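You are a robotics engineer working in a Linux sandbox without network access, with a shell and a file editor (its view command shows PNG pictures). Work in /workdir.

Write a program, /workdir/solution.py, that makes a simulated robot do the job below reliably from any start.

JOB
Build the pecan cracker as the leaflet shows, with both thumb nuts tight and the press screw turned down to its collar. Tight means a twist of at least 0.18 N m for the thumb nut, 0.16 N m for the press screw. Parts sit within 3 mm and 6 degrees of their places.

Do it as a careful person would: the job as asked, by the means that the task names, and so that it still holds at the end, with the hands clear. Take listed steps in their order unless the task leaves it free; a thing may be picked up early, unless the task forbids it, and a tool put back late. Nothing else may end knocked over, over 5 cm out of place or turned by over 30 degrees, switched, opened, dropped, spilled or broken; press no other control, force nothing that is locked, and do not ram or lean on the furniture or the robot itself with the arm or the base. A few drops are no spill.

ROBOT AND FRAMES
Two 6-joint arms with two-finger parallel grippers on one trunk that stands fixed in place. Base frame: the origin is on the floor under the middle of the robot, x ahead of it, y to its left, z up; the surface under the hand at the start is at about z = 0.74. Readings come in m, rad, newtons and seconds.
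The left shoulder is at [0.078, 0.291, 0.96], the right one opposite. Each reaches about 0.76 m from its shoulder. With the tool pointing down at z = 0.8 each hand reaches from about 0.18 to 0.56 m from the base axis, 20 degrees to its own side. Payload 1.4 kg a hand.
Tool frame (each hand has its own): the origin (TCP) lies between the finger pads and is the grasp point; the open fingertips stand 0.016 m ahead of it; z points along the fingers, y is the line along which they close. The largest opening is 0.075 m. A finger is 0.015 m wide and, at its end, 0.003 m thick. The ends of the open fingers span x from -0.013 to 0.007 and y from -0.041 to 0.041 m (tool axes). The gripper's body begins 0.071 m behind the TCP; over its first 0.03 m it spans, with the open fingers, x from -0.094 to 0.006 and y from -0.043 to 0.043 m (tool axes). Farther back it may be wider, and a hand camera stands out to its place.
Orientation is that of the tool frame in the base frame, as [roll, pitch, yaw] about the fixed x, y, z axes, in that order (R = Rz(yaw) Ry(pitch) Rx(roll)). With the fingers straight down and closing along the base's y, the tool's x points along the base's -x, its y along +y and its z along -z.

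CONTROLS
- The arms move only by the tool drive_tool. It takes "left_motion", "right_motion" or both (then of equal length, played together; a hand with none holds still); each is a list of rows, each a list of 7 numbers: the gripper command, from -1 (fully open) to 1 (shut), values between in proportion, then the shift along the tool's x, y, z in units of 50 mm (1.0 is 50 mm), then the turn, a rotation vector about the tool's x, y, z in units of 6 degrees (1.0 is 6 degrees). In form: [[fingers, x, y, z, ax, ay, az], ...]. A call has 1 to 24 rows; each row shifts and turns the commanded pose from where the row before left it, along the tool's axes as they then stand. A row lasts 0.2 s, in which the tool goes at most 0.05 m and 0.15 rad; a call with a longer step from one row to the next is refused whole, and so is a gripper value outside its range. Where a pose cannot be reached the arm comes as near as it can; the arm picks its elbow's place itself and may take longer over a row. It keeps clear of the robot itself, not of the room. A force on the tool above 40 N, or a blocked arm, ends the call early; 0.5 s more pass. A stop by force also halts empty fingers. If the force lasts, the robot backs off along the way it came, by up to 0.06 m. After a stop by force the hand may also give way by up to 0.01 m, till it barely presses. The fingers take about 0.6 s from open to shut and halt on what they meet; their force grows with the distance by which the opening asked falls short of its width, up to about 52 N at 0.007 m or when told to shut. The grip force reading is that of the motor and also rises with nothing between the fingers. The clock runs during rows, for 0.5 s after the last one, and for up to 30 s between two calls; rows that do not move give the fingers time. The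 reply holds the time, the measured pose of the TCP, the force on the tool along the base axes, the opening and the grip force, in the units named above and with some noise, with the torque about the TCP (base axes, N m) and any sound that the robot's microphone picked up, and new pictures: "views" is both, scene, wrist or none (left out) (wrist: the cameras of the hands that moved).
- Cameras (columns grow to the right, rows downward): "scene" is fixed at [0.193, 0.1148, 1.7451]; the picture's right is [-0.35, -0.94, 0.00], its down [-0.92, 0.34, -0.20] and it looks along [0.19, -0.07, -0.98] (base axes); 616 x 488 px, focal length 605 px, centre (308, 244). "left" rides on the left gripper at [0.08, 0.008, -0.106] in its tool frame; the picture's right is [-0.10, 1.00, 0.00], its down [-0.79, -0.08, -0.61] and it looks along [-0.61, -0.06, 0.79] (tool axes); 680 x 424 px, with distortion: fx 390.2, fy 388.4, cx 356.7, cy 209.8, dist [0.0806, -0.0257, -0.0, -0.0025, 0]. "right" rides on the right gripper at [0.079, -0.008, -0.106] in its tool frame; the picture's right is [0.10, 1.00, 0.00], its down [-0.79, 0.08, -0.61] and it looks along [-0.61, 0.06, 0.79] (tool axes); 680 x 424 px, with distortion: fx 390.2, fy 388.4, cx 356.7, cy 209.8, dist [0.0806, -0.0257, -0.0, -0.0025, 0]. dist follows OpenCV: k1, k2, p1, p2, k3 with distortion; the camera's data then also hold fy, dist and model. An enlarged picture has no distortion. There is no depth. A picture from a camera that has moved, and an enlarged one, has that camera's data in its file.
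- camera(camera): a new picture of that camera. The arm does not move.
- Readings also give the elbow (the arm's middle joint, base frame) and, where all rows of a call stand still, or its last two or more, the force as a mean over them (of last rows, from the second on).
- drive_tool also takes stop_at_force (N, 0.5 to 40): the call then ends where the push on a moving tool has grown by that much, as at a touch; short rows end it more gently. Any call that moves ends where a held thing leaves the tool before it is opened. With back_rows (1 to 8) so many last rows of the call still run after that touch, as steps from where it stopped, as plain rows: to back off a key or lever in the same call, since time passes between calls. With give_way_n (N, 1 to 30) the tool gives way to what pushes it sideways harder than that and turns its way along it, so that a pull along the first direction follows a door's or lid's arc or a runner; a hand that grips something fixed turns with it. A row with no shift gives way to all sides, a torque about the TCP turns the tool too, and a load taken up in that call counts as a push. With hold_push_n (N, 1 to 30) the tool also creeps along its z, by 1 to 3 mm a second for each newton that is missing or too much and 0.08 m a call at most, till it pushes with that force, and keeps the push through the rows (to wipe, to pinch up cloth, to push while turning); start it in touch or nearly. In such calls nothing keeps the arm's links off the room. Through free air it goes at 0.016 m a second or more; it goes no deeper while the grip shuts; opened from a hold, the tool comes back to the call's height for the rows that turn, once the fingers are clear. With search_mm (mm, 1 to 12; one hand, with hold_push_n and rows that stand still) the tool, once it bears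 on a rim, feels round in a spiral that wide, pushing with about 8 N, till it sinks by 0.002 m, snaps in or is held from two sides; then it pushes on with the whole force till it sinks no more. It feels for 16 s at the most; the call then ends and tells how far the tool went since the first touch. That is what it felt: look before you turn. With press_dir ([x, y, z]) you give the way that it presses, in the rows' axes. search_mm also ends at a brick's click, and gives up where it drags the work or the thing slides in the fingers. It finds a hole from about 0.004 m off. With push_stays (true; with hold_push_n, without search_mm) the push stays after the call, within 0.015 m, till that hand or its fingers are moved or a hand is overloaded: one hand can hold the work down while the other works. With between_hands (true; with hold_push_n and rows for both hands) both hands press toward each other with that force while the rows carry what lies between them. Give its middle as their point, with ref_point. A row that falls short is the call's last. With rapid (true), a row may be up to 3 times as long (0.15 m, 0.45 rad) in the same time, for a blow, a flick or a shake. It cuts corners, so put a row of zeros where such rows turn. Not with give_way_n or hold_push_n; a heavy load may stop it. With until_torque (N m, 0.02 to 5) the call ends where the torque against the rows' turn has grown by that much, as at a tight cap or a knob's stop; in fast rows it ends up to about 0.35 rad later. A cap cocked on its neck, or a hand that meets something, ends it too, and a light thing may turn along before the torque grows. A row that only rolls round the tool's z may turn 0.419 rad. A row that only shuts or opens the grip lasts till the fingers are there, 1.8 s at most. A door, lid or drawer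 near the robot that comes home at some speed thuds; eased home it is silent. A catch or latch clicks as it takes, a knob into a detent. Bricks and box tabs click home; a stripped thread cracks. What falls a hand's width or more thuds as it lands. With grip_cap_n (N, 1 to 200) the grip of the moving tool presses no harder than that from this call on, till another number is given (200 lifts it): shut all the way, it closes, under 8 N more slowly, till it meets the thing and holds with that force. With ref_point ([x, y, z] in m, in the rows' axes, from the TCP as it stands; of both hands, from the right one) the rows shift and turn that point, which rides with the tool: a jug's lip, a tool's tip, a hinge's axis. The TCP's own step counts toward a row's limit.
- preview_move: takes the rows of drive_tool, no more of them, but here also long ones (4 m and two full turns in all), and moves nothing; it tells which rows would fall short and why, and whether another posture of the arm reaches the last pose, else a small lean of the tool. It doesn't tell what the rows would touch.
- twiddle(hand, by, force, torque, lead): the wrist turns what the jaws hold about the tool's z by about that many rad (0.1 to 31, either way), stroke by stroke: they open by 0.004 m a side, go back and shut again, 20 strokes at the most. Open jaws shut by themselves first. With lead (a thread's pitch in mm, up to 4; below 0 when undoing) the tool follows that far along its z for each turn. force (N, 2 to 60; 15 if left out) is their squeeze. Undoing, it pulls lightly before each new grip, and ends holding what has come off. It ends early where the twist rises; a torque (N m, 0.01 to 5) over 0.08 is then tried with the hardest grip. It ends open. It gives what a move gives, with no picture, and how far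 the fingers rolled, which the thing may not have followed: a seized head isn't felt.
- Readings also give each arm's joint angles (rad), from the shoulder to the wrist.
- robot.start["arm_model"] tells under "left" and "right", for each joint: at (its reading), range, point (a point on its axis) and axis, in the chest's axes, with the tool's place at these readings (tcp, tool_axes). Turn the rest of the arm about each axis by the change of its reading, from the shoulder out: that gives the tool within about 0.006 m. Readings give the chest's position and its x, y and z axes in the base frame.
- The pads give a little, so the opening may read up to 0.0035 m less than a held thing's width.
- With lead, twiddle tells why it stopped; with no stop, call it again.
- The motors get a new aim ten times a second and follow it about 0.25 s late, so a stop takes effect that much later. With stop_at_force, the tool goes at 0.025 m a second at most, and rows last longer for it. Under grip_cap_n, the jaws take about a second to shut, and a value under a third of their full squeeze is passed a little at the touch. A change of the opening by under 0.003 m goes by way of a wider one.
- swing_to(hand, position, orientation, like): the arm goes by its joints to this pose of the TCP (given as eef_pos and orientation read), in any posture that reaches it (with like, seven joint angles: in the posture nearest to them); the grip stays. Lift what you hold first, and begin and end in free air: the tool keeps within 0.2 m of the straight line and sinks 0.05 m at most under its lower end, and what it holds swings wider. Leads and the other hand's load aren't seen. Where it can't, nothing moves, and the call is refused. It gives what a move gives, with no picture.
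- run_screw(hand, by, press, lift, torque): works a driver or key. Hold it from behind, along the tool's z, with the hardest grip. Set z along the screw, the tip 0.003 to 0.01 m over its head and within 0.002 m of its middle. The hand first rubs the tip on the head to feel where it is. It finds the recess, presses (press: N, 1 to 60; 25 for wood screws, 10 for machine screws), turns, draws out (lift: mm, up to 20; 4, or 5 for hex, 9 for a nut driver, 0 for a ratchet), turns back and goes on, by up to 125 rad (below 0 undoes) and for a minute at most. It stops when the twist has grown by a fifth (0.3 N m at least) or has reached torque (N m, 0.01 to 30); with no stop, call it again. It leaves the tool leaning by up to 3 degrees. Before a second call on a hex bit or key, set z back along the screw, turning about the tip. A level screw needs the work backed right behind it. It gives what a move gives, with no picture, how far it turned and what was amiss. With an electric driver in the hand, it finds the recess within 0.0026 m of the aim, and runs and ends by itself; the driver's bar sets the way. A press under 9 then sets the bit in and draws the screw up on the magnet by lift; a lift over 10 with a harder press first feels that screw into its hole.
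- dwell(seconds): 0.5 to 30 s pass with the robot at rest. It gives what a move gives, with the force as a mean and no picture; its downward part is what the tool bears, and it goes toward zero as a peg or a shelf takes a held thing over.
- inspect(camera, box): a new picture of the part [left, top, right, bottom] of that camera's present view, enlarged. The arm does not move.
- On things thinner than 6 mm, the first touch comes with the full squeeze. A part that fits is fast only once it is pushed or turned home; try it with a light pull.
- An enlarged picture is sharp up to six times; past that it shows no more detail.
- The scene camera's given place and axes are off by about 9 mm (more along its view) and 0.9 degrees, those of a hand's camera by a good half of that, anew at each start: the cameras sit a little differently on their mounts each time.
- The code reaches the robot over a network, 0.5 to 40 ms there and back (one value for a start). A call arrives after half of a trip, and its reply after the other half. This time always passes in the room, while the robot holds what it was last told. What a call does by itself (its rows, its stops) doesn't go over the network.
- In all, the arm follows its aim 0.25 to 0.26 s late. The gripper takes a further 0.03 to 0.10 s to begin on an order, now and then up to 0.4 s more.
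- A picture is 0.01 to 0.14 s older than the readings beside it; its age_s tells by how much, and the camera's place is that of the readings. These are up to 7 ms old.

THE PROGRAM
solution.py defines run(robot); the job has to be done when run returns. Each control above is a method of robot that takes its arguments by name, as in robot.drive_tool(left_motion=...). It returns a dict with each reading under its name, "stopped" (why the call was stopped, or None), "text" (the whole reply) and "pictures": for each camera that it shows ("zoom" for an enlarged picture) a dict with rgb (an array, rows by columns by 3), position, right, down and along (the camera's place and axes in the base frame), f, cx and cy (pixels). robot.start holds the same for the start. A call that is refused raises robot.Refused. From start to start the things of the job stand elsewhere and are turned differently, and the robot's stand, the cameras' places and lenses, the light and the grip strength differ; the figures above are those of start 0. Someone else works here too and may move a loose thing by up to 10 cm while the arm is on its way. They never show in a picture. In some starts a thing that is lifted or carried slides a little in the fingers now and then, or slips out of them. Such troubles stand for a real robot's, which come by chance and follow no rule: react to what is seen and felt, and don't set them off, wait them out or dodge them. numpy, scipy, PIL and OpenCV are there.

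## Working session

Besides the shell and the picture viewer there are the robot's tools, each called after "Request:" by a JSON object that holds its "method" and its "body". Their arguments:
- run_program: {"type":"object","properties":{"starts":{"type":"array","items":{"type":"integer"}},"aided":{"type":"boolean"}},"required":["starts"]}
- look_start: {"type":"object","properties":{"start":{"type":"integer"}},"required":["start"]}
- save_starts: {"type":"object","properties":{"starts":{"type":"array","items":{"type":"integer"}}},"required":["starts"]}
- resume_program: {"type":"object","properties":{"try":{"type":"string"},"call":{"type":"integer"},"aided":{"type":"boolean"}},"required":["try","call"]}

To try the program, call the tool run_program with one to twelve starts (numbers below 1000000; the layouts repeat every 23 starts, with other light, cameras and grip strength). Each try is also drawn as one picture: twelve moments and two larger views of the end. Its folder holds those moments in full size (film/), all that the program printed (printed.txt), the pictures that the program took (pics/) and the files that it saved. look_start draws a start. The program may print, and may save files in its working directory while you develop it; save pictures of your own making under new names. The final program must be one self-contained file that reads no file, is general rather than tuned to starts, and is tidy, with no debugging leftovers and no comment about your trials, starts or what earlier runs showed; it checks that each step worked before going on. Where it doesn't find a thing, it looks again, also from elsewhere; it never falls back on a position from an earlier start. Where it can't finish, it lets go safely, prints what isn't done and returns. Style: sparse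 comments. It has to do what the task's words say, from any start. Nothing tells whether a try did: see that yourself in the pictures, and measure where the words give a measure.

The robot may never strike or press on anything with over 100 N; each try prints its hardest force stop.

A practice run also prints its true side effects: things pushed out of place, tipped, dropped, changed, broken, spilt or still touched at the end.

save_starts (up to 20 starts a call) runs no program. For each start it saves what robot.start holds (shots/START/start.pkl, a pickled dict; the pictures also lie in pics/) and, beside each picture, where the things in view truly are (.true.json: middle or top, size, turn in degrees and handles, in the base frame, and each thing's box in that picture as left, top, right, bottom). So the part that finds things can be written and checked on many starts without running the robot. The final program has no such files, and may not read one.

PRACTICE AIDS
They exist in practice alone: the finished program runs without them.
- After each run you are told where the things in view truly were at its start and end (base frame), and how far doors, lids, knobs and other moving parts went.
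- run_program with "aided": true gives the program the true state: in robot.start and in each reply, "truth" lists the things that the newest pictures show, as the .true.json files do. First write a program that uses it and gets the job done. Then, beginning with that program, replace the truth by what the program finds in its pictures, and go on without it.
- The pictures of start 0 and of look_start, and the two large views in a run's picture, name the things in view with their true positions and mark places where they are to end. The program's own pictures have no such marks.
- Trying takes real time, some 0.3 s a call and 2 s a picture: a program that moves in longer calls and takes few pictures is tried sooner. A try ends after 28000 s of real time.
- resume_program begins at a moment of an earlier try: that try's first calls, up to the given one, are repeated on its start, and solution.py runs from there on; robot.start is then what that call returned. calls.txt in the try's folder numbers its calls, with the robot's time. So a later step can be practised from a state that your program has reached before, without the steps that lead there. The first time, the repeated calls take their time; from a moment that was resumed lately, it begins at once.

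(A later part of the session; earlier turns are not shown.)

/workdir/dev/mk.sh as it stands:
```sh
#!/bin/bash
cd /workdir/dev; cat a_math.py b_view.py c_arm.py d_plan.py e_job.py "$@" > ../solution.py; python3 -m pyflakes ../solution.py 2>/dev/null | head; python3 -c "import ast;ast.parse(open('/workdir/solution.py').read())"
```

```bash
cd /workdir/dev; sed -n 311,601p e_job.py; cat x_dev.py y_cap.py tr.sh ld.py st.py
```

```text
            look(0.02)
        self.travel(arm, tool(clear))
        if not hidden(tool(clear)):
            look(0.012)
        arm.settle(tool(clear), slack=(0.002, 0.004, 0.03, 0.08), tries=3)
        arm.glide(tool(0.003), 0.006)
        if not hidden(tool(0)):
            look(0)
        for up in (0, 0.005):
            if arm.settle(tool(up), slack=(0.0008, 0.0008, 0.01, 0.03), tries=5) > 7:
                raise Trouble(f'the fingers do not get round the {shape.name}')
            arm.fingers(0)
            if arm.width < shape.WIDTH + 0.006:
                break
            arm.fingers(shape.OPEN)
        self.room.loose.remove(thing)
        arm.holds, arm.hold = shape, inv(arm.pose()) @ thing.pose
        self.check_width(arm, shape)
        taken = arm.pose()
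        arm.glide(shift(z=0.03) @ taken, 0.006)
        if arm.pose()[2, 3] < taken[2, 3] + 0.014:
            arm.glide(taken, 0.004)
            self.let_go(arm)
            raise Trouble(f'the {shape.name} does not come away')

    def check_width(self, arm, shape):
        if not 0.68 * shape.WIDTH < arm.width < shape.WIDTH + 0.006:
            arm.holds = None
            raise Trouble(f'the {shape.name} is not between the fingers')

    def check_hold(self, arm):
        """Measures how the part sits in the fingers. Tells whether it was seen there."""
        self.check_width(arm, arm.holds)
        view, tool = arm.view(self.room.standing()), arm.pose()
        view.blockers.pop()
        slid = [(arm.holds, tool @ rigid(rot(turn)) @ arm.hold)
                for turn in 0.15 * np.array([(0, 0, 0), (0, 1, 0), (0, -1, 0), (0, 0, 1), (0, 0, -1)])]
        seen = self.examine(arm, view, slid[:1], [0], self.HELD) or self.examine(arm, view, slid, [0.008], self.HELD)
        if seen:
            arm.hold = inv(tool) @ seen.pose
        return bool(seen)

    def carrying(self, arm, place, heading):
        """The tool's pose that has the held part at a place, turned as far as may be to suit a heading."""
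        turn = wrap(heading - heading_of(place @ inv(arm.hold)))
        return place @ rigid(rz(round(turn / np.pi) * np.pi if arm.holds is Bridge else turn)) @ inv(arm.hold)

    def let_go(self, arm, way=UP):
        arm.anchor()
        arm.holds = None
        arm.fingers(arm.width + 0.014)
        arm.glide(shift(*0.03 * way) @ arm.pose(), 0.006)

    def set_aside(self, arm):
        """Puts the held part down on a free spot, as near upright as may be."""
        self.check_hold(arm)
        shape, place = arm.holds, self.planner.place_aside(arm)
        self.travel(arm, shift(z=0.02) @ place @ inv(arm.hold))
        self.check_hold(arm)
        goal = place @ inv(arm.hold)
        arm.glide(arm.hover(goal, 0.008), 0.005)
        arm.settle(arm.hover(goal, 0.005), arm.hold[:3, 3], (0.003, 0.0015, 0.01, 0.05))
        arm.sink(0.008)
        self.room.enter(Thing(shape, arm.pose() @ arm.hold, arm))
        self.room.upset.add(shape)
        self.let_go(arm, -arm.pose()[:3, 2])


# ---------------------------------------------------------------- the job

class Job(Porter):
    STEPS = [('the anvil cup in its ring', Cup, 0), ('the bridge on the posts', Bridge, 0),
             ('the first thumb nut tight', Nut, -Base.POST), ('the second thumb nut tight', Nut, Base.POST),
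             ('the press screw down to its collar', Screw, 0)]
    CLUTCH = {Nut: 30, Screw: 16}
    IDLE, TIGHT = 0.1, 0.3
    PATIENCE = 9

    def __init__(self, robot):
        super().__init__(robot)
        self.todo = self.STEPS

    def seat(self, x, z):
        return self.belief.base() @ shift(x, 0, z)

    def height(self, arm):
        return (arm.pose() @ arm.hold)[2, 3] - self.belief.table

    def approach(self, arm, x, heading):
        for turn in (0, -0.6, 0.6):
            self.overlook(arm, self.seat(x / 2, 0.06)[:3, 3], heading + turn)
            if self.watch_base(arm):
                return
        self.lose_base(arm)

    def insert(self, grip, x):
        """Slides the held part onto the cracker; a threaded one is also started on its thread."""
        arm, shape = grip.arm, grip.arm.holds

        def tool(z):
            return self.carrying(arm, self.seat(x, z), grip.put)

        self.approach(arm, x, grip.put)
        if not self.check_hold(arm):
            raise Trouble(f'the {shape.name} sits badly in the hand')
        self.travel(arm, tool(shape.TOUCH + 0.02))
        if self.sight(arm) is False:
            raise Trouble('the base is not where it was')
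        arm.glide(tool(shape.TOUCH + 0.007), 0.004)
        self.check_hold(arm)
        for _ in range(3):
            self.sight(arm)
            before = arm.q
            miss = arm.settle(arm.hover(tool(shape.TOUCH), 0.004), arm.hold[:3, 3],
                              (0.0005, 0.0012, 0.01, 0.006 if shape is Bridge else 0.05), 5)
            if arm.q is before:
                break
        if miss > 4:
            raise Trouble(f'the {shape.name} does not line up')
        arm.sink(0.008)
        if self.height(arm) < shape.TOUCH - 0.0015:
            arm.glide(tool(shape.REST - 0.0015), 0.002, tool(shape.TOUCH - 0.004), press=2)
        if self.height(arm) > shape.REST + 0.002:
            arm.feel_way_in()
        self.check_width(arm, shape)
        if self.height(arm) > shape.REST + 0.002:
            raise Trouble(f'the {shape.name} does not slide home')
        seated, arm.holds = tool(shape.REST), None
        self.room.fitted.append(Thing(shape, shift(x, 0, shape.REST)))
        if shape.LEAD and not self.start_thread(arm, seated, self.seat(x, 0)[:3, 3], grip.sweep):
            arm.holds = self.room.fitted.pop().shape
            raise Trouble(f'the thread of the {shape.name} has not taken')
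        self.let_go(arm)

    def start_thread(self, arm, tool, pivot, sweep):
        """Turns the gripped part with a light press; a light pull then tells whether the thread has taken."""
        turns = [spun(tool, pivot, -a) for a in np.linspace(0, sweep, math.ceil(sweep / 0.143) + 1)[1:]]
        turns = list(itertools.takewhile(lambda T: arm.solve(T, 0.03) is not None, turns)) or [tool]
        arm.trace(turns, press=4)
        before = self.height(arm)
        arm.glide(shift(z=0.007) @ turns[-1], 0.002, turns[-1])
        if self.height(arm) > before + 0.004:
            return False
        arm.glide(turns[-1], 0.002)
        return True

    def inspect(self, arm, part):
        """Where a fitted part is seen, in the base's frame; None if it does not show."""
        view = arm.view(self.room.parts())
        self.sight(arm, view)
        view.blockers = arm.blockers(self.room.cracker(part))
        seen = self.examine(arm, view, [(part.shape, self.belief.base() @ part.pose)], [0, 0.006], self.FITTED)
        return inv(self.belief.base()) @ seen.pose if seen else None

    def check_seat(self, arm, part):
        """A part that is not seen on its seat counts as loose again."""
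        point = (self.belief.base() @ part.pose)[:3, 3]
        for turn in (0, -0.7, 0.7):
            self.overlook(arm, point, self.grip.put + turn, part)
            pose = self.inspect(arm, part)
            if (pose is not None and norm(pose[:2, 3]) < 0.003 and pose[2, 3] < part.pose[2, 3] + 0.004
                    and tilt_of(pose) < rad(5)):
                return
        self.room.fitted.remove(part)
        self.room.enter(Thing(part.shape, self.belief.base() @ part.pose, arm))
        raise Trouble(f'the {part.shape.name} is not on its seat')

    def tighten(self, part, x):
        """Runs a threaded part down stroke by stroke, in a grip that slips before harm is done."""
        shape = part.shape
        grip = self.planner.turning(part, self.belief.base() @ part.pose)
        if not grip:
            raise Trouble(f'no hand can turn the {shape.name}')
        arm, last, near = grip.arm, grip.put - grip.sweep, False

        def tool(heading):
            return grip_pose(shape, self.belief.base() @ part.pose, heading, grip.pitch)

        def first():
            flats = yaw_of(self.belief.base() @ part.pose)
            return grip.put + 0.1 - ((grip.put + 0.1 - flats) % shape.period if shape is Screw else 0.1)

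        def now():
            return last + grip.sweep / 2 + wrap(heading_of(arm.pose()) - last - grip.sweep / 2)

        def arc_to(heading):
            return [tool(h) for h in np.linspace(now(), heading, math.ceil(abs(heading - now()) / 0.143) + 1)[1:]]

        def look():
            pose = self.inspect(arm, part)
            if pose is not None and norm(pose[:2, 3] - [x, 0]) < 0.003:
                part.pose = upright(pose)

        arm.fingers(shape.OPEN - 0.006)
        self.approach(arm, x, grip.put)
        self.travel(arm, shift(z=0.025) @ tool(first()))
        look()
        arm.glide(tool(first()), 0.005)
        for count in range(round(30 * np.pi / grip.sweep)):
            if near or count % 4 == 1:
                look()
            if count:
                arm.trace(arc_to(first()))
            arm.settle(tool(first()), slack=(0.0012, 0.0012, 0.025, 0.06), tries=3)
            arm.fingers(0, 200 if near else self.CLUTCH[shape])
            self.check_width(arm, shape)
            start = now()
            if near and self.pull_tight(arm, tool, start):
                self.let_go(arm)
                return look()
            if near:
                near = False
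            else:
                free = arm.trace(arc_to(last), 3 * (part.pose[2, 3] > shape.REST - 0.0005), until_torque=0.25)
                near = not free or arm.read('torque')[2] > self.IDLE + 0.13 or part.pose[2, 3] < shape.HOME
            turned = start - now()
            part.pose = part.pose @ rigid(rz(-turned), -shape.LEAD * turned / (2 * np.pi) * UP)
            arm.anchor()
            arm.fingers(shape.OPEN - 0.006)
        raise Trouble(f'the {shape.name} does not come tight')

    def pull_tight(self, arm, tool, start):
        """Turns on in small steps until the twist is well over what is asked."""
        most = 0.0
        for step in range(1, 16):
            arm.trace([tool(start - rad(1.2) * step)])
            most = max(most, arm.read('torque')[2] - self.IDLE)
            if most > self.TIGHT or step > 4 and most < 0.08:
                break
        return most > 0.8 * self.TIGHT

    def mount(self, shape, x):
        self.get_ready()
        if not self.room.seated(shape, x):
            if self.grip and self.grip.arm.holds or self.fetch(shape, self.seat(x, shape.REST)):
                self.insert(self.grip, x)
                if not shape.LEAD:
                    self.check_seat(self.grip.arm, self.room.seated(shape, x))
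            else:
                self.room.fitted.append(Thing(shape, shift(x, 0, shape.REST)))
        if shape.LEAD:
            part = self.room.seated(shape, x)
            self.tighten(part, x)
            if part.pose[2, 3] > shape.HOME + 0.002:
                raise Trouble(f'the {shape.name} binds before it is down')

    def recover(self, arm, keep):
        """Gets a hand back into free air; unless told to keep it, it puts down what it holds."""
        if not arm.parked:
            arm.anchor()
            if arm.holds and arm.width < 0.6 * arm.holds.WIDTH:
                arm.holds = None
            if not arm.holds:
                arm.fingers(min(max(arm.width + 0.014, 0.04), Arm.OPENING))
            self.rise(arm)
        if arm.holds and not keep:
            self.set_aside(arm)

    def attempt(self, step, *arguments):
        """Runs a step and returns how much went wrong: 0 if nothing did."""
        try:
            step(*arguments)
        except (Trouble, self.rig.robot.Refused, ValueError, IndexError, cv2.error) as trouble:
            print(f'Setback: {trouble}')
            return getattr(trouble, 'WEIGHT', 1)
        return 0

    def build(self):
        setbacks = 0
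        for arm in self.arms:
            self.attempt(arm.anchor)
        while self.todo and setbacks < self.PATIENCE:
            _, shape, x = self.todo[0]
            setback = self.attempt(self.mount, shape, x)
            if not setback:
                self.todo, setbacks = self.todo[1:], 0
            else:
                setbacks += setback
                self.room.upset.add(shape)
                for arm in self.arms:
                    self.attempt(self.recover, arm, setbacks % 3 > 0)
        for arm in self.arms:
            if arm.holds:
                self.attempt(self.recover, arm, False)
            self.attempt(self.park, arm)
        if self.todo:
            print('Not done: ' + ', '.join(step[0] for step in self.todo))


def run(robot):
    Job(robot).build()

# ---- development helpers
import pickle, time, copy, glob, traceback, functools
np.set_printoptions(precision=2, suppress=True, linewidth=250)
LOG, EXAM, OFFSET, DEPTH, TRUTH, JOB = [], [], [0], [0], {}, [None]
TR = open('trace.txt', 'w')
def ncall(): return len(LOG) + OFFSET[0]
def note(*a): print(f'{ncall():4d}' + ' ' * DEPTH[0], *a, file=TR, flush=True)
def mm(v):
    v = np.asarray(v); return np.r_[v[:3] * 1e3, np.degrees(v[3:])]
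def lag(arm):
    q = arm.chain.ik(arm.aim); return np.degrees(q - arm.q) if q is not None else None
_call = Rig.call
T0, LIMIT = time.time(), [4500, 9999]
class Abort(BaseException): pass
def _logged(self, name, **kw):
    if time.time() - T0 > LIMIT[0] or ncall() >= LIMIT[1]: raise Abort()
    reply = _call(self, name, **kw)
    LOG.append(dict(name=name, kw=kw, r={k: v for k, v in self.reading.items() if k not in ('pictures', 'arm_model')}, x=self.belief.x.copy(),
                    arms={s: dict(q=a.q.copy(), aim=a.aim.copy(), cam=a.camera(), pose=a.pose(), hold=a.hold) for s, a in self.arms.items()}))
    if reply.get('stopped'): note('STOPPED', name, reply['stopped'])
    elif name != 'preview_move' and 'out of reach' in reply['text']: note('REACH', name, [l for l in reply['text'].split('\n') if 'out of reach' in l])
    snd = [l for l in reply['text'].split('\n') if 'sound' in l or 'heard' in l]
    if snd: note('SOUND', snd)
    return reply
Rig.call = _logged
_vinit = View.__init__
def _vi(self, p): _vinit(self, p); self.call = ncall()
View.__init__ = _vi
def nearest(job, p, z=False):
    ts = [t for t in job.rig.reading.get('truth', []) if 'centre' in t and 'pecan' != t['name']]
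    return min(ts, key=lambda t: norm((np.array(t['centre']) - p)[:3 if z else 2]), default=None)
def versus(job, shape, T):
    c = apply(T, shape.height / 2 * UP); t = nearest(job, c, True)
    return '' if t is None else f"| {t['name']} err {(c - t['centre']) * 1e3} tilt {t['tilt']} yaw {np.degrees(wrap(yaw_of(T) - rad(t['yaw'] + 30 * (shape is Screw)), getattr(shape, 'period', 0) or 1e-9)):.1f}"
def show(a):
    if isinstance(a, Eye): return a.side
    if isinstance(a, type): return a.__name__
    if isinstance(a, Thing): return f'{a.shape.__name__}{a.pose[:3, 3] * 1e3}'
    if isinstance(a, Grip): return f'Grip({a.cost:.1f} {a.arm.side} p{np.degrees(a.pitch):.0f} take{np.degrees(a.take):.0f} put{np.degrees(a.put):.0f} sw{np.degrees(a.sweep):.0f})'
    if isinstance(a, np.ndarray) and a.shape == (4, 4): return f'T{np.round(a[:3, 3] * 1e3)}'
    if isinstance(a, (list, tuple)): return ','.join(show(x) for x in a)
    if isinstance(a, (float, np.floating)): return f'{a:.3f}'
    if isinstance(a, (bool, np.bool_, int, type(None))): return str(a)
    return '.'
def wrapm(cls, name, before=True, after=None):
    f = getattr(cls, name)
    def g(self, *a, **k):
        if before: note(name, *map(show, a))
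        DEPTH[0] += 1
        try: r = f(self, *a, **k)
        except Trouble as e:
            if not getattr(e, 'told', 0): note('TROUBLE', e); e.told = 1
            raise
        finally: DEPTH[0] -= 1
        if after: after(self, r, *a, **k)
        return r
    setattr(cls, name, g)
FITS = []
_match = match
def match(view, shape, M, *a, **k):
    fit = _match(view, shape, M, *a, **k); FITS.append((view, shape, fit)); return fit
REF = []
_refine = refine
def refine(zoom, rough):
    r = _refine(zoom, rough); REF.append((zoom, rough, r)); return r
def _exam(job, r, eye, view, guesses, spans, spread=None):
    guess = guesses[0][1]; shapes = [g[0] for g in guesses]; guesses = [(s.__name__, T) for s, T in guesses]
    if REF:
        z, rough, (shape, fit) = REF.pop(); T = eye.camera() @ fit.M
        note('exam', eye.side, ' '.join(f'{s.__name__}:{f.score:.2f}/{f.seen}' for s, f in rough + [(shape, fit)]), 'OK' if r else 'NO', T[:3, 3] * 1e3, *(('ax', T[:3, 2], len(guesses)) if len(guesses) > 9 else ('d', mm(gap(T, guess)))), versus(job, shape, T))
        EXAM.append(dict(view=view.call, zoom=z.call, side=eye.side, shapes=[s.__name__ for s in shapes], shape=shape.__name__, cam=eye.camera(), guess=guess, guesses=guesses, spans=spans, spread=spread, M=fit.M, score=fit.score,
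                     blockers=[(s.__name__ if isinstance(s, type) else eye.width, p) for s, p in view.blockers], truth=nearest(job, apply(T, shape.height / 2 * UP), True), ok=bool(r)))
    else: note('exam', eye.side, shapes[0].__name__, 'nothing', f'{max(f.merit() for v, s, f in FITS):.2f}', guess[:3, 3] * 1e3)
    FITS.clear()
wrapm(Scout, 'examine', False, _exam)
def _sight(job, r, eye, view=None):
    f = max((x[2] for x in FITS if x[1] is Base), key=Fit.evidence); n = len(FITS); FITS.clear(); b = job.belief
    note('sight', eye.side, f'{f.score:.2f}/{f.seen}', r, f'n{n}', mm(untwist(inv(f.prior) @ f.M)), versus(job, Base, b.base()) if DEPTH[0] < 3 or not r else '')
wrapm(Scout, 'sight', False, _sight)
for n in ('survey', 'calibrate', 'overlook'): wrapm(Scout, n)
for n in ('fetch', 'pick', 'set_aside', 'insert', 'start_thread', 'tighten', 'mount', 'recover', 'confirm', 'let_go', 'check_seat'): wrapm(Job, n)
wrapm(Job, 'inspect', False, lambda j, r, arm, part: note('inspect', 'model', part.pose[:3, 3] * 1e3, 'seen', None if r is None else mm(untwist(r))))
wrapm(Job, 'pull_tight', False, lambda j, r, arm, tool, start: note('pull', r, [e['r'][arm.side + '_torque'][2] for e in itertools.takewhile(lambda e: 'grip_cap_n' not in e['kw'], LOG[::-1])][::-1]))
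for n in ('carrying', 'turning', 'righting'): wrapm(Planner, n, False, lambda p, r, *a: note('plan', show(r)))
wrapm(Planner, 'place_aside', False, lambda p, r, a: note('place', show(r), f'tilt {np.degrees(tilt_of(r)):.0f}'))
def state(arm):
    job = JOB[0]; T = arm.pose() @ (arm.hold if arm.holds else np.eye(4))
    return f"{mm(untwist(inv(job.belief.base()) @ T))[:5 if arm.holds else 3]} h{np.degrees(heading_of(arm.pose())):.0f} lag {lag(arm)} F {arm.read('contact_force')} T {arm.read('torque')} w {arm.width * 1e3:.1f}/{arm.read('gripper_force')}"
wrapm(Arm, 'settle', False, lambda a, r, goal, point=(0, 0, 0), *x, **k: note('settle', f'{r:.1f}', mm(gap(a.pose() @ shift(*point), goal @ shift(*point)))))
wrapm(Arm, 'learn_fingers', False, lambda a, r, v: note('fingers', r, len(v), mm(a.belief.part(a.side, 0)), np.degrees(a.belief.part(a.side, 1))))
for n in ('sink', 'feel_way_in'): wrapm(Arm, n, False, lambda a, r, *x, n=n, **k: note(n, state(a)))
def _traced(a, r, poses, press=0, **k):
    if press or k or (a.holds and a.pose()[2, 3] < .88 and norm(a.pose()[:2, 3] - a.belief.base()[:2, 3]) < .08): note('trace', len(poses), r, state(a))
wrapm(Arm, 'trace', False, _traced)
wrapm(Arm, 'fingers', False, lambda a, r, w, f=200: w or note('shut', f, a.width, a.read('gripper_force')))

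class _P(pickle.Pickler):
    def persistent_id(self, o):
        if isinstance(o, type) and globals().get(o.__name__) is o and o.__module__ == Job.__module__: return o.__name__
        if o is JOB[0].rig.robot: return 'robot'
        if isinstance(o, dict) and 'rgb' in o: return 'none'
def keep(job):
    _P(open(f'state_{ncall()}.pkl', 'wb')).dump(job); note('KEPT', ncall())
def restore(robot, run, call):
    class U(pickle.Unpickler):
        def persistent_load(self, i): return robot if i == 'robot' else None if i == 'none' else globals()[i]
    OFFSET[0] = call
    job = JOB[0] = U(open(glob.glob(f'/workdir/runs/{run}*/state_{call}.pkl')[0], 'rb')).load()
    job.room.__dict__.setdefault('upset', job.room.__dict__.pop('strays', set()))
    return job
for n in ('fetch', 'insert', 'tighten'):
    def k(self, *a, f=getattr(Job, n)):
        keep(self); return f(self, *a)
    setattr(Job, n, k)
_build = Job.build
def _b(self):
    JOB[0] = self; t = time.process_time()
    try: _build(self)
    except Abort: print('ABORTED'); note('ABORTED')
    except Exception: note(traceback.format_exc()); raise
    finally:
        note('END', self.rig.reading['clock'], 'cpu', time.process_time() - t); pickle.dump(dict(log=LOG, exam=EXAM), open('log.pkl', 'wb'))
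Job.build = _b
_att = Job.attempt
def _stop(self, *a):
    r = _att(self, *a)
    LIMIT.append(r)
    if sum(LIMIT[2:]) >= 2: raise Abort()
    return r
Job.attempt = _stop
LIMIT[1] = 230
#!/bin/bash
# tr.sh RUN from to [extra exclusion]
awk -v a=$2 -v b=$3 '$1>=a && $1<=b' /workdir/runs/$1*/trace.txt | grep -v "settle\|overlook\|KEPT\|recover\|survey${4:+\|$4}" | sed -E 's/( [A-Za-z]+:[0-9.]+\/[0-9]+){3,}( [A-Za-z]+:[0-9.]+\/[0-9]+)/ ..\2/; s/ +/ /g; s/lag \[[^]]*\]//' | cut -c1-190
for n in ('a_math','b_view','c_arm','d_plan','e_job','dbg'): exec(open('/workdir/dev/'+n+'.py').read())
from plot import *
def mm(v):
    v = np.asarray(v); return np.r_[v[:3] * 1e3, np.degrees(v[3:])]
def log(run=None):
    p=(glob.glob(f'/workdir/runs/{run}/log.pkl')+glob.glob(f'/workdir/runs/{run}_*/log.pkl'))[0]; return pickle.load(open(p,'rb'))
START=pickle.load(open('/workdir/shots/0/start.pkl','rb'))
CH={s:Chain(START['arm_model'][s],shift(0,0,.96)) for s in ('left','right')}
np.set_printoptions(precision=2, suppress=True, linewidth=200)
exec(open('/workdir/dev/ex.py').read().split("if __name__")[0])
class FakeRobot:
    class Refused(Exception): pass
    def preview_move(self,**k): return dict(text='every row is in reach')
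def state(run,call):
    class U(pickle.Unpickler):
        def persistent_load(self,i): return FakeRobot() if i=='robot' else None if i=='none' else globals()[i]
        def find_class(self,m,n): return globals()[n] if n in globals() and not m.startswith('numpy') and m!='builtins' else super().find_class(m,n)
    j=U(open(glob.glob(f'/workdir/runs/{run}*/state_{call}.pkl')[0],'rb')).load(); j.make_way=lambda a:None
    return j
def sh(g): return 'NONE' if g is None else f'{g.cost:4.1f} {g.arm.side[0]} p{np.degrees(g.pitch):.0f} {np.degrees(g.take):.0f}>{np.degrees(g.put):.0f}/{np.degrees(g.sweep):.0f}'
```

```bash
cd /workdir/dev; ./mk.sh x_dev.py; ls ../runs | tail -8; df -h /workdir | tail -1
```

```text
038_start32
038_start34
039_start12
039_start13
039_start14
039_start15
041_start14
041_start15
/dev/vda        252G  2.0G   80G   3% /
```

Request:
{"method": "run_program", "body": {"starts": [14,15], "aided": true}}

```text
start 14: the program ran to its end; ended at 1317 s after 757 calls; force stops 0; side effects: none; picture: runs/042_start14/film.png
truly, at the start (base frame, m): cracker base middle [0.286, -0.112, 0.798], turned 156.0 degrees; anvil cup middle [0.263, 0.096, 0.753], turned -120.0 degrees; cracker bridge middle [0.462, 0.084, 0.752], turned -170.0 degrees; thumb nut middle [0.51, -0.318, 0.748], turned -129.0 degrees; thumb nut middle [0.498, 0.005, 0.748], turned 19.0 degrees; press screw middle [0.341, 0.024, 0.777], turned 173.0 degrees; oak block middle [0.405, -0.24, 0.76], turned -90.0 degrees; whole pecan middle [0.668, -0.229, 0.755], turned -4.0 degrees
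truly, at the end (base frame, m): cracker base middle [0.286, -0.114, 0.798], turned 155.0 degrees; anvil cup middle [0.286, -0.115, 0.771], turned -154.0 degrees; cracker bridge middle [0.286, -0.115, 0.843], turned 155.0 degrees; thumb nut middle [0.34, -0.139, 0.855], turned -25.0 degrees; thumb nut middle [0.231, -0.089, 0.855], turned 75.0 degrees; press screw middle [0.286, -0.115, 0.857], turned -92.0 degrees; oak block middle [0.405, -0.24, 0.76], turned -90.0 degrees; berry sprig middle [0.488, 0.656, 0.786], turned -90.0 degrees; gilded pecan sprig middle [0.562, 0.656, 0.786], turned -90.0 degrees
Setback: the press screw binds before it is down

start 15: the program ran to its end; ended at 1430 s after 857 calls; force stops 0; side effects: none; picture: runs/042_start15/film.png
truly, at the start (base frame, m): cracker base middle [0.439, -0.026, 0.798], turned 84.0 degrees; anvil cup middle [0.416, 0.189, 0.753], turned 113.0 degrees; cracker bridge middle [0.318, 0.385, 0.752], turned -24.0 degrees; thumb nut middle [0.333, 0.202, 0.748], turned 85.0 degrees; thumb nut middle [0.338, -0.051, 0.748], turned -149.0 degrees; press screw middle [0.481, -0.244, 0.777], turned -24.0 degrees; cracker leaflet middle [0.663, 0.173, 0.873], turned -103.0 degrees; oak block middle [0.466, -0.194, 0.76], turned -93.0 degrees
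truly, at the end (base frame, m): cracker base middle [0.439, -0.026, 0.798], turned 84.0 degrees; anvil cup middle [0.438, -0.026, 0.771], turned 111.0 degrees; cracker bridge middle [0.438, -0.025, 0.843], turned -96.0 degrees; thumb nut middle [0.445, 0.034, 0.855], turned 126.0 degrees; thumb nut middle [0.433, -0.086, 0.855], turned -165.0 degrees; press screw middle [0.438, -0.025, 0.857], turned 86.0 degrees; oak block middle [0.466, -0.194, 0.76], turned -93.0 degrees; berry sprig middle [0.538, 0.706, 0.786], turned -90.0 degrees
```

```bash
cd /workdir/dev; grep -n "TROUBLE\|pull\|END" ../runs/042_start14/trace.txt | cut -c1-200; grep -n "TROUBLE\|pull\|END" ../runs/042_start15/trace.txt | cut -c1-200; cat ../runs/042_start14/printed.txt
```

```text
187: 268   pull False [0.05, 0.07, 0.06, 0.06, 0.08]
223: 337   pull True [0.27, 0.4]
297: 464   pull False [0.1, 0.13, 0.07, 0.05, 0.06]
331: 527   pull True [0.25, 0.43]
398: 630   pull False [0.09, 0.1, 0.1, 0.08, 0.11]
414: 661   pull False [0.1, 0.1, 0.11, 0.11, 0.06]
442: 718   pull True [0.23, 0.29, 0.31, 0.34, 0.37, 0.39, 0.4]
447: 723  TROUBLE the press screw binds before it is down
468: 749   pull True [0.27, 0.35, 0.36, 0.66]
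473: 757 END 1316.7 cpu 31.742691147
179: 266   pull False [0.11, 0.11, 0.13, 0.08, 0.1]
195: 296   pull False [0.12, 0.09, 0.12, 0.12, 0.04]
219: 346   pull True [0.19, 0.36, 0.4]
331: 529   pull False [0.08, 0.13, 0.1, 0.12, 0.15]
346: 550   pull True [0.25, 0.44]
425: 678   pull False [0.1, 0.12, 0.09, 0.11, 0.06]
441: 709   pull False [0.07, 0.12, 0.1, 0.09, 0.11]
454: 735   pull False [0.09, 0.1, 0.08, 0.1, 0.1]
467: 754   pull False [0.1, 0.1, 0.11, 0.06, 0.13]
495: 806   pull False [0.07, 0.13, 0.06, 0.09, 0.09]
519: 849   pull True [0.34, 0.37, 0.52]
524: 857 END 1429.8 cpu 31.582730738
Setback: the press screw binds before it is down
```

View /workdir/runs/042_start14/film.png

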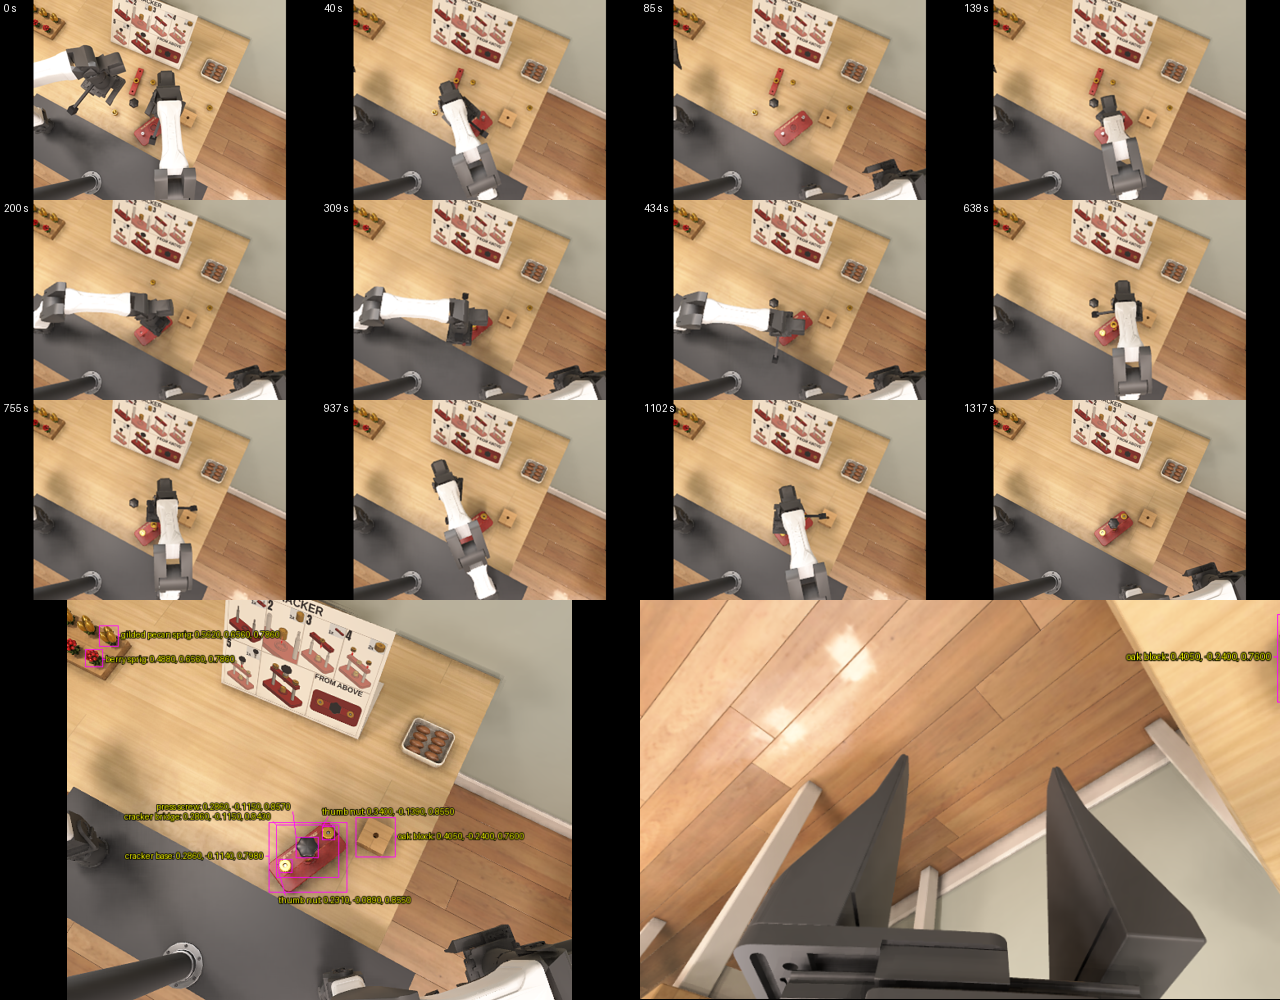

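```bash
cd /workdir/dev; ./tr.sh 042_start14 590 760
```

```text
 592 sight right 0.88/32 True n1 [-0.51 -1.53 -0.37 -0.06 0.08 -0.07] 
 593 exam right Screw:0.97/120 Screw:0.97/119 OK [ 296.16 -110.11 830.25] d [-0.6 0.64 1.68 0.17 -0.15 81.79] | press screw err [10.16 4.75 2.75] tilt 0 yaw 0.7
 593 inspect model [ 0. 0. 88.34] seen [ -0.8 0.34 90.02 0.1 0.2 -75.64]
 595 shut 16 0.0463 13.2
 596 trace 18 True [ 0.89 -0.98 164.91] h-61  F [-2.8, -4.1, 1.4] T [-0.13, 0.06, 0.13] w 46.3/13.9
 601 shut 16 0.0462 13.1
 603 trace 22 True [ 0.46 -1.03 163.41] h-61  F [-3.9, -3.8, 1.2] T [-0.1, 0.04, 0.15] w 46.2/13.6
 608 shut 16 0.0459 13.7
 610 trace 23 True [ 1.38 -1.63 162.15] h-61  F [-3.6, -3.8, -0.1] T [-0.08, 0.06, 0.11] w 45.9/13.4
 616 shut 16 0.0462 13.4
 617 STOPPED drive_tool stopped in row 9 (right hand): the torque grew by the amount asked; the commanded pose is now the measured one
 618 trace 23 False [ 0.58 -1.82 162.26] h72  F [0.9, 1.0, 0.3] T [0.01, 0.0, 0.11] w 46.2/13.4
 621 sight right 0.85/87 True n1 [-0.23 -1.29 0.17 -0.03 0.18 -0.21] 
 622 exam right Screw:0.95/117 Screw:0.97/118 OK [ 296.63 -114.09 827.36] d [ 0.43 -3.94 -0.58 -0.21 -0.07 59.14] | press screw err [10.52 1.01 1.86] tilt 0 yaw 0.3
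 622 inspect model [-0.8 0.34 87.74] seen [ 1.17 -3.09 87.16 -0.3 0.03 155.01]
 625 shut 200 0.0458 51.0
 630 pull False [0.09, 0.1, 0.1, 0.08, 0.11]
 634 shut 16 0.0461 13.4
 635 trace 16 True [ -0.53 -0.61 162.2 ] h-60  F [-3.2, -3.4, -0.2] T [-0.12, 0.16, 0.14] w 46.1/13.3
 640 shut 16 0.046 13.4
 642 trace 23 True [ 1.07 -1.43 161.15] h-61  F [-4.1, -3.9, 0.2] T [0.09, -0.09, 0.11] w 46.0/13.2
 648 shut 16 0.0461 13.5
 649 STOPPED drive_tool stopped in row 9 (right hand): the torque grew by the amount asked; the commanded pose is now the measured one
 650 trace 22 False [ 0.9 -1.7 161.15] h80  F [1.5, 0.7, 0.2] T [-0.02, 0.13, 0.08] w 46.1/13.3
 653 sight right 0.81/79 True n1 [ 0.22 -0.95 0.02 0. 0.07 -0.17] 
 654 exam right Screw:0.95/118 Screw:0.93/118 OK [ 296.97 -114.19 825.61] d [ 0.74 -4.05 -0.84 -0.26 -0.06 58.23] | press screw err [10.85 0.93 2.11] tilt 0 yaw 0.1
 654 inspect model [-0.8 0.34 86.27] seen [ 1.5 -3.07 85.43 -0.36 0.09 161.81]
 656 shut 200 0.0456 51.1
 661 pull False [0.1, 0.1, 0.11, 0.11, 0.06]
 665 shut 16 0.0464 13.6
 666 trace 17 True [ -0.5 -0.23 162.22] h-61  F [-4.3, -3.3, 0.0] T [-0.07, 0.01, 0.12] w 46.4/13.8
 671 shut 16 0.0457 13.3
 673 trace 23 True [ 1.43 -1.82 160.94] h-61  F [-2.3, -2.8, -0.9] T [-0.1, 0.16, 0.1] w 45.7/13.0
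 678 shut 16 0.0464 12.6
 680 trace 23 True [ 0.78 -1.57 159.23] h-61  F [-3.5, -4.0, -0.4] T [-0.12, 0.18, 0.1] w 46.4/12.8
 683 sight right 0.84/38 True n1 [ 0.62 -0.76 -0.12 -0.05 0.03 -0.15] 
 684 exam right Screw:0.95/119 Screw:0.97/117 OK [ 296.19 -110.07 823.63] d [ -0.03 0.06 -0.74 0.37 -0.2 117.78] | press screw err [10.31 4.73 2.13] tilt 0 yaw 0.9
 684 inspect model [-0.8 0.34 84.18] seen [-0.86 0.38 83.44 0.37 0.09 80.58]
 688 shut 16 0.0462 13.6
 690 trace 22 True [ 0.12 -0.9 157.79] h-61  F [-3.6, -2.7, -0.4] T [-0.14, 0.13, 0.09] w 46.2/13.5
 695 shut 16 0.046 14.5
 697 trace 22 True [ 0.1 -0.97 156.82] h-61  F [-3.1, -3.3, 0.1] T [-0.02, -0.01, 0.12] w 46.0/14.9
 702 shut 16 0.0461 13.1
 703 STOPPED drive_tool stopped in row 9 (right hand): the torque grew by the amount asked; the commanded pose is now the measured one
 704 trace 22 False [ -0.06 -1.14 156.81] h70  F [1.0, 0.7, -0.2] T [0.03, 0.09, -0.02] w 46.1/13.0
 707 sight right 0.87/94 True n1 [-1.06 -0.76 0.01 -0.01 0.2 -0.16] 
 708 exam right Screw:0.95/118 Screw:0.93/117 OK [ 296.41 -114.03 821.49] d [ 0.2 -3.9 -0.44 -0.32 -0.07 0.34] | press screw err [10.36 1.17 1.99] tilt 0 yaw 0.7
 708 inspect model [-0.86 0.38 81.75] seen [ 0.89 -3.1 81.31 -0.31 -0.1 34.41]
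 711 shut 200 0.046 50.6
 718 pull True [0.23, 0.29, 0.31, 0.34, 0.37, 0.39, 0.4]
 718 let_go right
 722 sight right 0.72/47 True n1 [ 0.27 -0.28 0.01 -0.01 0.11 -0.07] 
 723 exam right Screw:0.93/112 Screw:0.94/113 OK [ 296.44 -113.95 821.43] d [ 0.23 -3.82 -0.5 -0.11 0.28 53.89] | press screw err [10.57 1.19 1.93] tilt 0 yaw 0.3
 723 inspect model [-0.86 0.38 81.75] seen [ 0.89 -3.02 81.25 -0.15 0.29 87.95]
 723 TROUBLE the press screw binds before it is down
 726 mount Screw 0
 726 tighten Screw[-0.86 0.38 81.75] 0
 727 plan Grip(3.0 right p14 take119 put119 sw180)
 731 sight right 0.89/84 True n1 [ 0.62 -0.87 -0.23 0.05 0.04 -0.17] | cracker base err [10.82 3.15 0.67] tilt 0 yaw 1.3
 734 sight right 0.75/65 True n1 [-0.1 -0.48 0.28 -0.02 0.08 -0.08] 
 735 exam right Screw:0.91/113 Screw:0.93/113 OK [ 296.39 -114.69 821.62] d [ 0.2 -4.53 -0.29 -0.19 -0.07 -6.1 ] | press screw err [10.35 0.44 2.12] tilt 0 yaw 0.3
 735 inspect model [-0.86 0.38 81.75] seen [ 1.14 -3.69 81.46 -0.18 -0.1 27.96]
 737 shut 16 0.0463 13.6
 738 STOPPED drive_tool stopped in row 4 (right hand): the torque grew by the amount asked; the commanded pose is now the measured one
 739 trace 17 False [ 0.59 -0.35 154.78] h59  F [1.2, 0.3, -0.5] T [0.08, 0.06, -0.02] w 46.4/15.2
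 742 sight right 0.89/106 True n1 [-0.47 -0.96 0.01 0.04 0.19 -0.26] 
 743 exam right Screw:0.97/119 Screw:0.93/120 OK [ 296.27 -113.35 821.41] d [ 0.06 -3.18 -0.44 -0.02 -0.05 1.91] | press screw err [10.24 1.67 1.91] tilt 0 yaw 0.5
 743 inspect model [-0.86 0.38 81.7 ] seen [ 0.47 -2.5 81.26 -0.01 -0.05 24.2 ]
 745 shut 200 0.0457 51.4
 749 pull True [0.27, 0.35, 0.36, 0.66]
 749 let_go right
 753 sight right 0.84/31 True n1 [ 0.15 0.64 -0.11 0.01 0.01 -0.06] 
 754 exam right Screw:0.91/115 Screw:0.94/114 OK [ 298.09 -113.74 821.34] d [ 1.84 -0.4 -0.07 -0.02 0.21 -1.36] | press screw err [12.23 1.27 1.84] tilt 0 yaw 1.2
 754 inspect model [ 0.47 -2.5 81.26] seen [ 2.32 -2.13 81.19 -0.06 0.2 22.85]
 757 END 1316.7 cpu 31.742691147
```

```bash
cd /workdir/dev; ./tr.sh 042_start15 0 110
```

```text
 2 mount Cup 0
 6 exam scene Bridge:0.87/226 Bridge:0.94/226 OK [323.01 374.45 733.39] d [ 7.54 -8.88 -6.61 0.2 0.48 -0.83] | cracker bridge err [ 5.12 -10.59 -6.61] tilt 0 yaw 1.6
 7 exam scene Cup:0.53/120 Nut:0.86/243 Nut:0.81/242 OK [352.5 -54.37 739.27] d [ 0.7 -2.76 -0.73 -0.02 -0.01 4.34] | thumb nut err [14.5 -3.37 -0.23] tilt 0 yaw 3.3
 8 exam scene Screw:0.58/178 Screw:0.19/182 NO [244.33 130.99 739.05] d [ 1.23 1.23 -0.95 0. 0.01 9.46] | thumb nut err [-88.66 -71.01 28.55] tilt 0 yaw 14.5
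 11 sight left 0.83/216 True n12 [-3.5 11.27 2.97 4.27 3.29 1.99] | cracker base err [-5.01 3.08 0.54] tilt 0 yaw -2.3
 11 calibrate right
 14 sight right 0.88/289 True n3 [ 4.06 -0.76 1.19 -0.23 -3.1 3.33] | cracker base err [5.24 2.1 0.33] tilt 0 yaw 0.1
 16 sight right 0.92/269 True n1 [ 0.67 0.1 0.07 0.41 -0.24 -0.05] | cracker base err [-1.84 -2.6 0.22] tilt 0 yaw -0.8
 18 sight right 0.94/301 True n1 [-0.2 -1.06 0.1 -0.16 0.06 -0.06] | cracker base err [-1.94 -2.88 0.24] tilt 0 yaw -0.7
 20 sight right 0.94/283 True n1 [ 0.75 1.35 -0.38 0.01 -0.01 -0.02] | cracker base err [-2.62 -4.03 0.12] tilt 0 yaw -0.3
 21 exam right Cup:1.00/120 Cup:0.99/120 OK [417.88 188.91 735.65] d [ 1.07 0.98 -3.97 0.06 0.08 -0. ] | anvil cup err [ 1.9 -0.1 -4.35] tilt 0 yaw 0.0
 23 sight right 0.91/298 True n1 [-1.28 1.12 0.17 -0.1 0.44 0.01] | cracker base err [-2.78 -4.1 0.17] tilt 0 yaw -0.2
 24 exam right Cup:0.69/77 Nut:0.85/153 Nut:0.90/164 OK [335.86 -54.99 741. ] d [-0.43 -1.48 1.33 0.03 0.03 2.3 ] | thumb nut err [-2.13 -3.99 1.5 ] tilt 0 yaw 1.3
 26 sight right 0.98/285 True n1 [-0.91 0.33 0.01 0.09 -0.08 0.1 ] | cracker base err [-2.21 -4.62 0.23] tilt 0 yaw -0.0
 27 exam right Nut:0.95/243 Nut:0.85/243 OK [333.24 198.9 740.2 ] d [-0.66 3.05 0.47 0.12 0.11 -3.38] | thumb nut err [ 0.25 -3.12 0.7 ] tilt 0 yaw 1.6
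 29 sight right 0.87/259 True n1 [ 0.99 0.33 -0.19 0.06 -0.13 -0.11] | cracker base err [-2.57 -4.69 0.12] tilt 0 yaw -0.0
 31 sight right 0.91/285 True n1 [ 0.84 -0.63 1.33 -0.01 0.04 -0.12] | cracker base err [-3.54 -5.12 0.5 ] tilt 0 yaw -0.2
 31 fingers True 8 [ 3.55 -4.65 -6.13 -0.4 -0.27 0.5 ] [-0.3 -0.04 0.36 2.25 2.89 3.79]
 31 calibrate left
 34 sight left 0.80/295 True n1 [ 6.49 5.15 8.12 0.35 -0.51 0.36] | cracker base err [-0.94 -7.58 0.38] tilt 0 yaw -0.4
 36 sight left 0.79/271 True n1 [-0.11 1.18 0.64 0.29 0.15 -0.24] | cracker base err [ 5.08 -14.46 0.64] tilt 0 yaw -1.5
 38 sight left 0.80/306 True n1 [-0.84 1.18 -0.66 1.13 0.31 0.01] | cracker base err [ 7.52 -17.52 0.46] tilt 0 yaw -2.0
 40 sight left 0.78/285 True n1 [ 0.08 1.34 -0.19 0.06 0.04 0.06] | cracker base err [ 7.69 -17.69 0.47] tilt 0 yaw -2.0
 41 exam left Nut:0.87/207 Nut:0.85/207 OK [345.56 -63.18 741.62] d [-0.51 0.25 1.65 0.02 -0.05 0.75] | thumb nut err [ 7.55 -12.18 2.12] tilt 0 yaw -0.2
 43 sight left 0.78/304 True n1 [-1.63 -0.25 -0.03 0.33 0.11 0.08] | cracker base err [ 7.36 -17.31 0.75] tilt 0 yaw -1.9
 45 sight left 0.85/298 True n1 [-1.62 0.67 -0.22 0.65 0.22 0.06] | cracker base err [ 8.09 -17.8 0.68] tilt 0 yaw -2.0
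 46 exam left Cup:0.89/120 Cup:0.99/120 OK [434.92 176.34 736.65] d [ 1.15 1.35 -3.54 -0.01 0.19 0. ] | anvil cup err [ 18.96 -12.66 -3.35] tilt 0 yaw -0.0
 48 sight left 0.83/283 True n1 [ 0.31 0.13 -0.08 0.14 -0.17 0.07] | cracker base err [ 8.44 -18.16 0.58] tilt 0 yaw -2.1
 50 sight left 0.77/287 True n1 [ 0.02 -0.78 1.26 -0.18 0.11 0.04] | cracker base err [ 8.39 -18.16 0.57] tilt 0 yaw -2.1
 51 exam left Screw:0.23/168 Screw:0.17/174 NO [ 418.62 -504.21 737.47] d [-5.56 17.2 -2.6 -0.01 -0.04 48.7 ] | press screw err [ -62.4 -260.21 -2.03] tilt 0 yaw -17.3
 51 fingers True 8 [-3.48 3.99 3.02 0.11 0.13 -0.01] [ 1.82 0.33 -1.16 -4.26 -1.37 -0.72]
 51 fetch Cup T[447. -44. 758.]
 51 confirm left Cup[434.96 176.34 736.65] -0.144
 55 exam left Cup:0.85/120 Nut:0.54/211 Cup:0.95/120 OK [434.43 173.68 737.26] d [-0.53 -2.67 0.61 0.17 0.21 0. ] | anvil cup err [ 18.48 -15.36 -2.74] tilt 0 yaw -0.0
 57 plan Grip(6.3 left p21 take-9 put-12 sw0)
 57 pick Cup[434.48 173.64 737.26] Grip(6.3 left p21 take-9 put-12 sw0)
 62 exam left Cup:0.93/120 Cup:0.96/120 OK [436.75 172.6 738.52] d [ 2.27 -1.03 1.27 0.15 0. -0. ] | anvil cup err [ 20.75 -16.43 -1.48] tilt 0 yaw -0.0
 66 exam left Cup:0.89/120 Cup:0.97/120 OK [436.74 171.63 738.68] d [-0.01 -0.94 0.15 0.16 0.04 -0. ] | anvil cup err [ 20.75 -17.41 -1.32] tilt 0 yaw -0.0
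 69 shut 200 0.0266 54.6
 70 insert Grip(6.3 left p21 take-9 put-12 sw0) 0
 74 sight left 0.80/279 True n1 [-1.21 0.23 -0.76 0.16 -0.02 -0.11] | cracker base err [ 8.55 -18.32 0.59] tilt 0 yaw -2.1
 76 exam left Cup:0.84/95 Cup:0.95/95 OK [405.94 -27.88 883.06] d [-0.14 -0.17 -0.56 -0.22 -0.21 0.03] | anvil cup err [ 11.27 -17.33 -1.16] tilt 11 yaw -0.0
 78 trace 9 True [ 2.33 2.98 39.37 1.15 0.37] h-12  F [0.2, -0.4, 1.8] T [0.0, 0.11, -0.03] w 26.6/54.3
 79 sight left 0.82/233 True n1 [ 0.54 -0.76 -0.98 0.16 0.05 0.03] | cracker base err [ 8.68 -18.47 0.08] tilt 0 yaw -2.1
 80 trace 3 True [ 1.3 2.54 25.32 1.07 0.26] h-12  F [-1.0, -0.6, 0.7] T [0.05, 0.06, 0.05] w 26.6/53.9
 82 exam left Cup:0.87/95 Cup:0.92/95 OK [444.77 -42.59 765.27] d [-0.58 0.24 0.37 0.29 0.29 -0. ] | anvil cup err [ 10.02 -18.79 -1.74] tilt 1 yaw -0.0
 83 sight left 0.86/191 True n1 [-0.52 -0.08 -0.7 0.09 0.07 0.16] | cracker base err [ 8.85 -18.62 -0.18] tilt 0 yaw -2.1
 89 sight left 0.83/221 True n1 [-0.58 1.01 -1.62 0.13 0.03 0.04] | cracker base err [ 8.96 -18.71 -0.25] tilt 0 yaw -2.2
 95 sight left 0.84/226 True n1 [-0.34 0.75 -0.82 0.1 0.02 0.04] | cracker base err [ 9.05 -18.8 -0.26] tilt 0 yaw -2.2
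 97 sink [ 0.73 0.34 21.82 0.42 0.12] h-9  F [-3.3, 3.2, 1.8] T [0.03, 0.07, 0.0] w 26.6/54.1
 98 trace 3 True [ 0.41 0.28 16.13 0.11 -0. ] h-12  F [1.0, -1.0, 4.2] T [0.08, 0.05, 0.1] w 26.6/53.7
 98 let_go left
 101 check_seat left Cup[ 0. 0. 18.]
 105 sight left 0.93/224 True n1 [ 0.02 -0.28 0.06 0.08 -0.02 0.05] 
 106 exam left Cup:0.60/120 Cup:0.83/109 OK [449.15 -45.01 755.07] d [ 1.09 -0.18 -2.19 -0.16 0.42 -0. ] | anvil cup err [ 11.24 -18.98 -2.93] tilt 0 yaw -0.0
 106 inspect model [ 0. 0. 18.] seen [-0.03 -1.11 15.81 0.4 0.22 -0. ]
 106 mount Bridge 0
 106 fetch Bridge T[448. -45. 830.]
 106 confirm left Bridge[323.12 374.41 733.39] 0.974
 110 exam left Bridge:0.83/217 Bridge:0.86/217 OK [344.07 377.05 738.64] d [20.95 2.65 5.25 0.12 0.09 -4.11] | cracker bridge err [26.09 -7.97 -1.36] tilt 0 yaw -2.5
```

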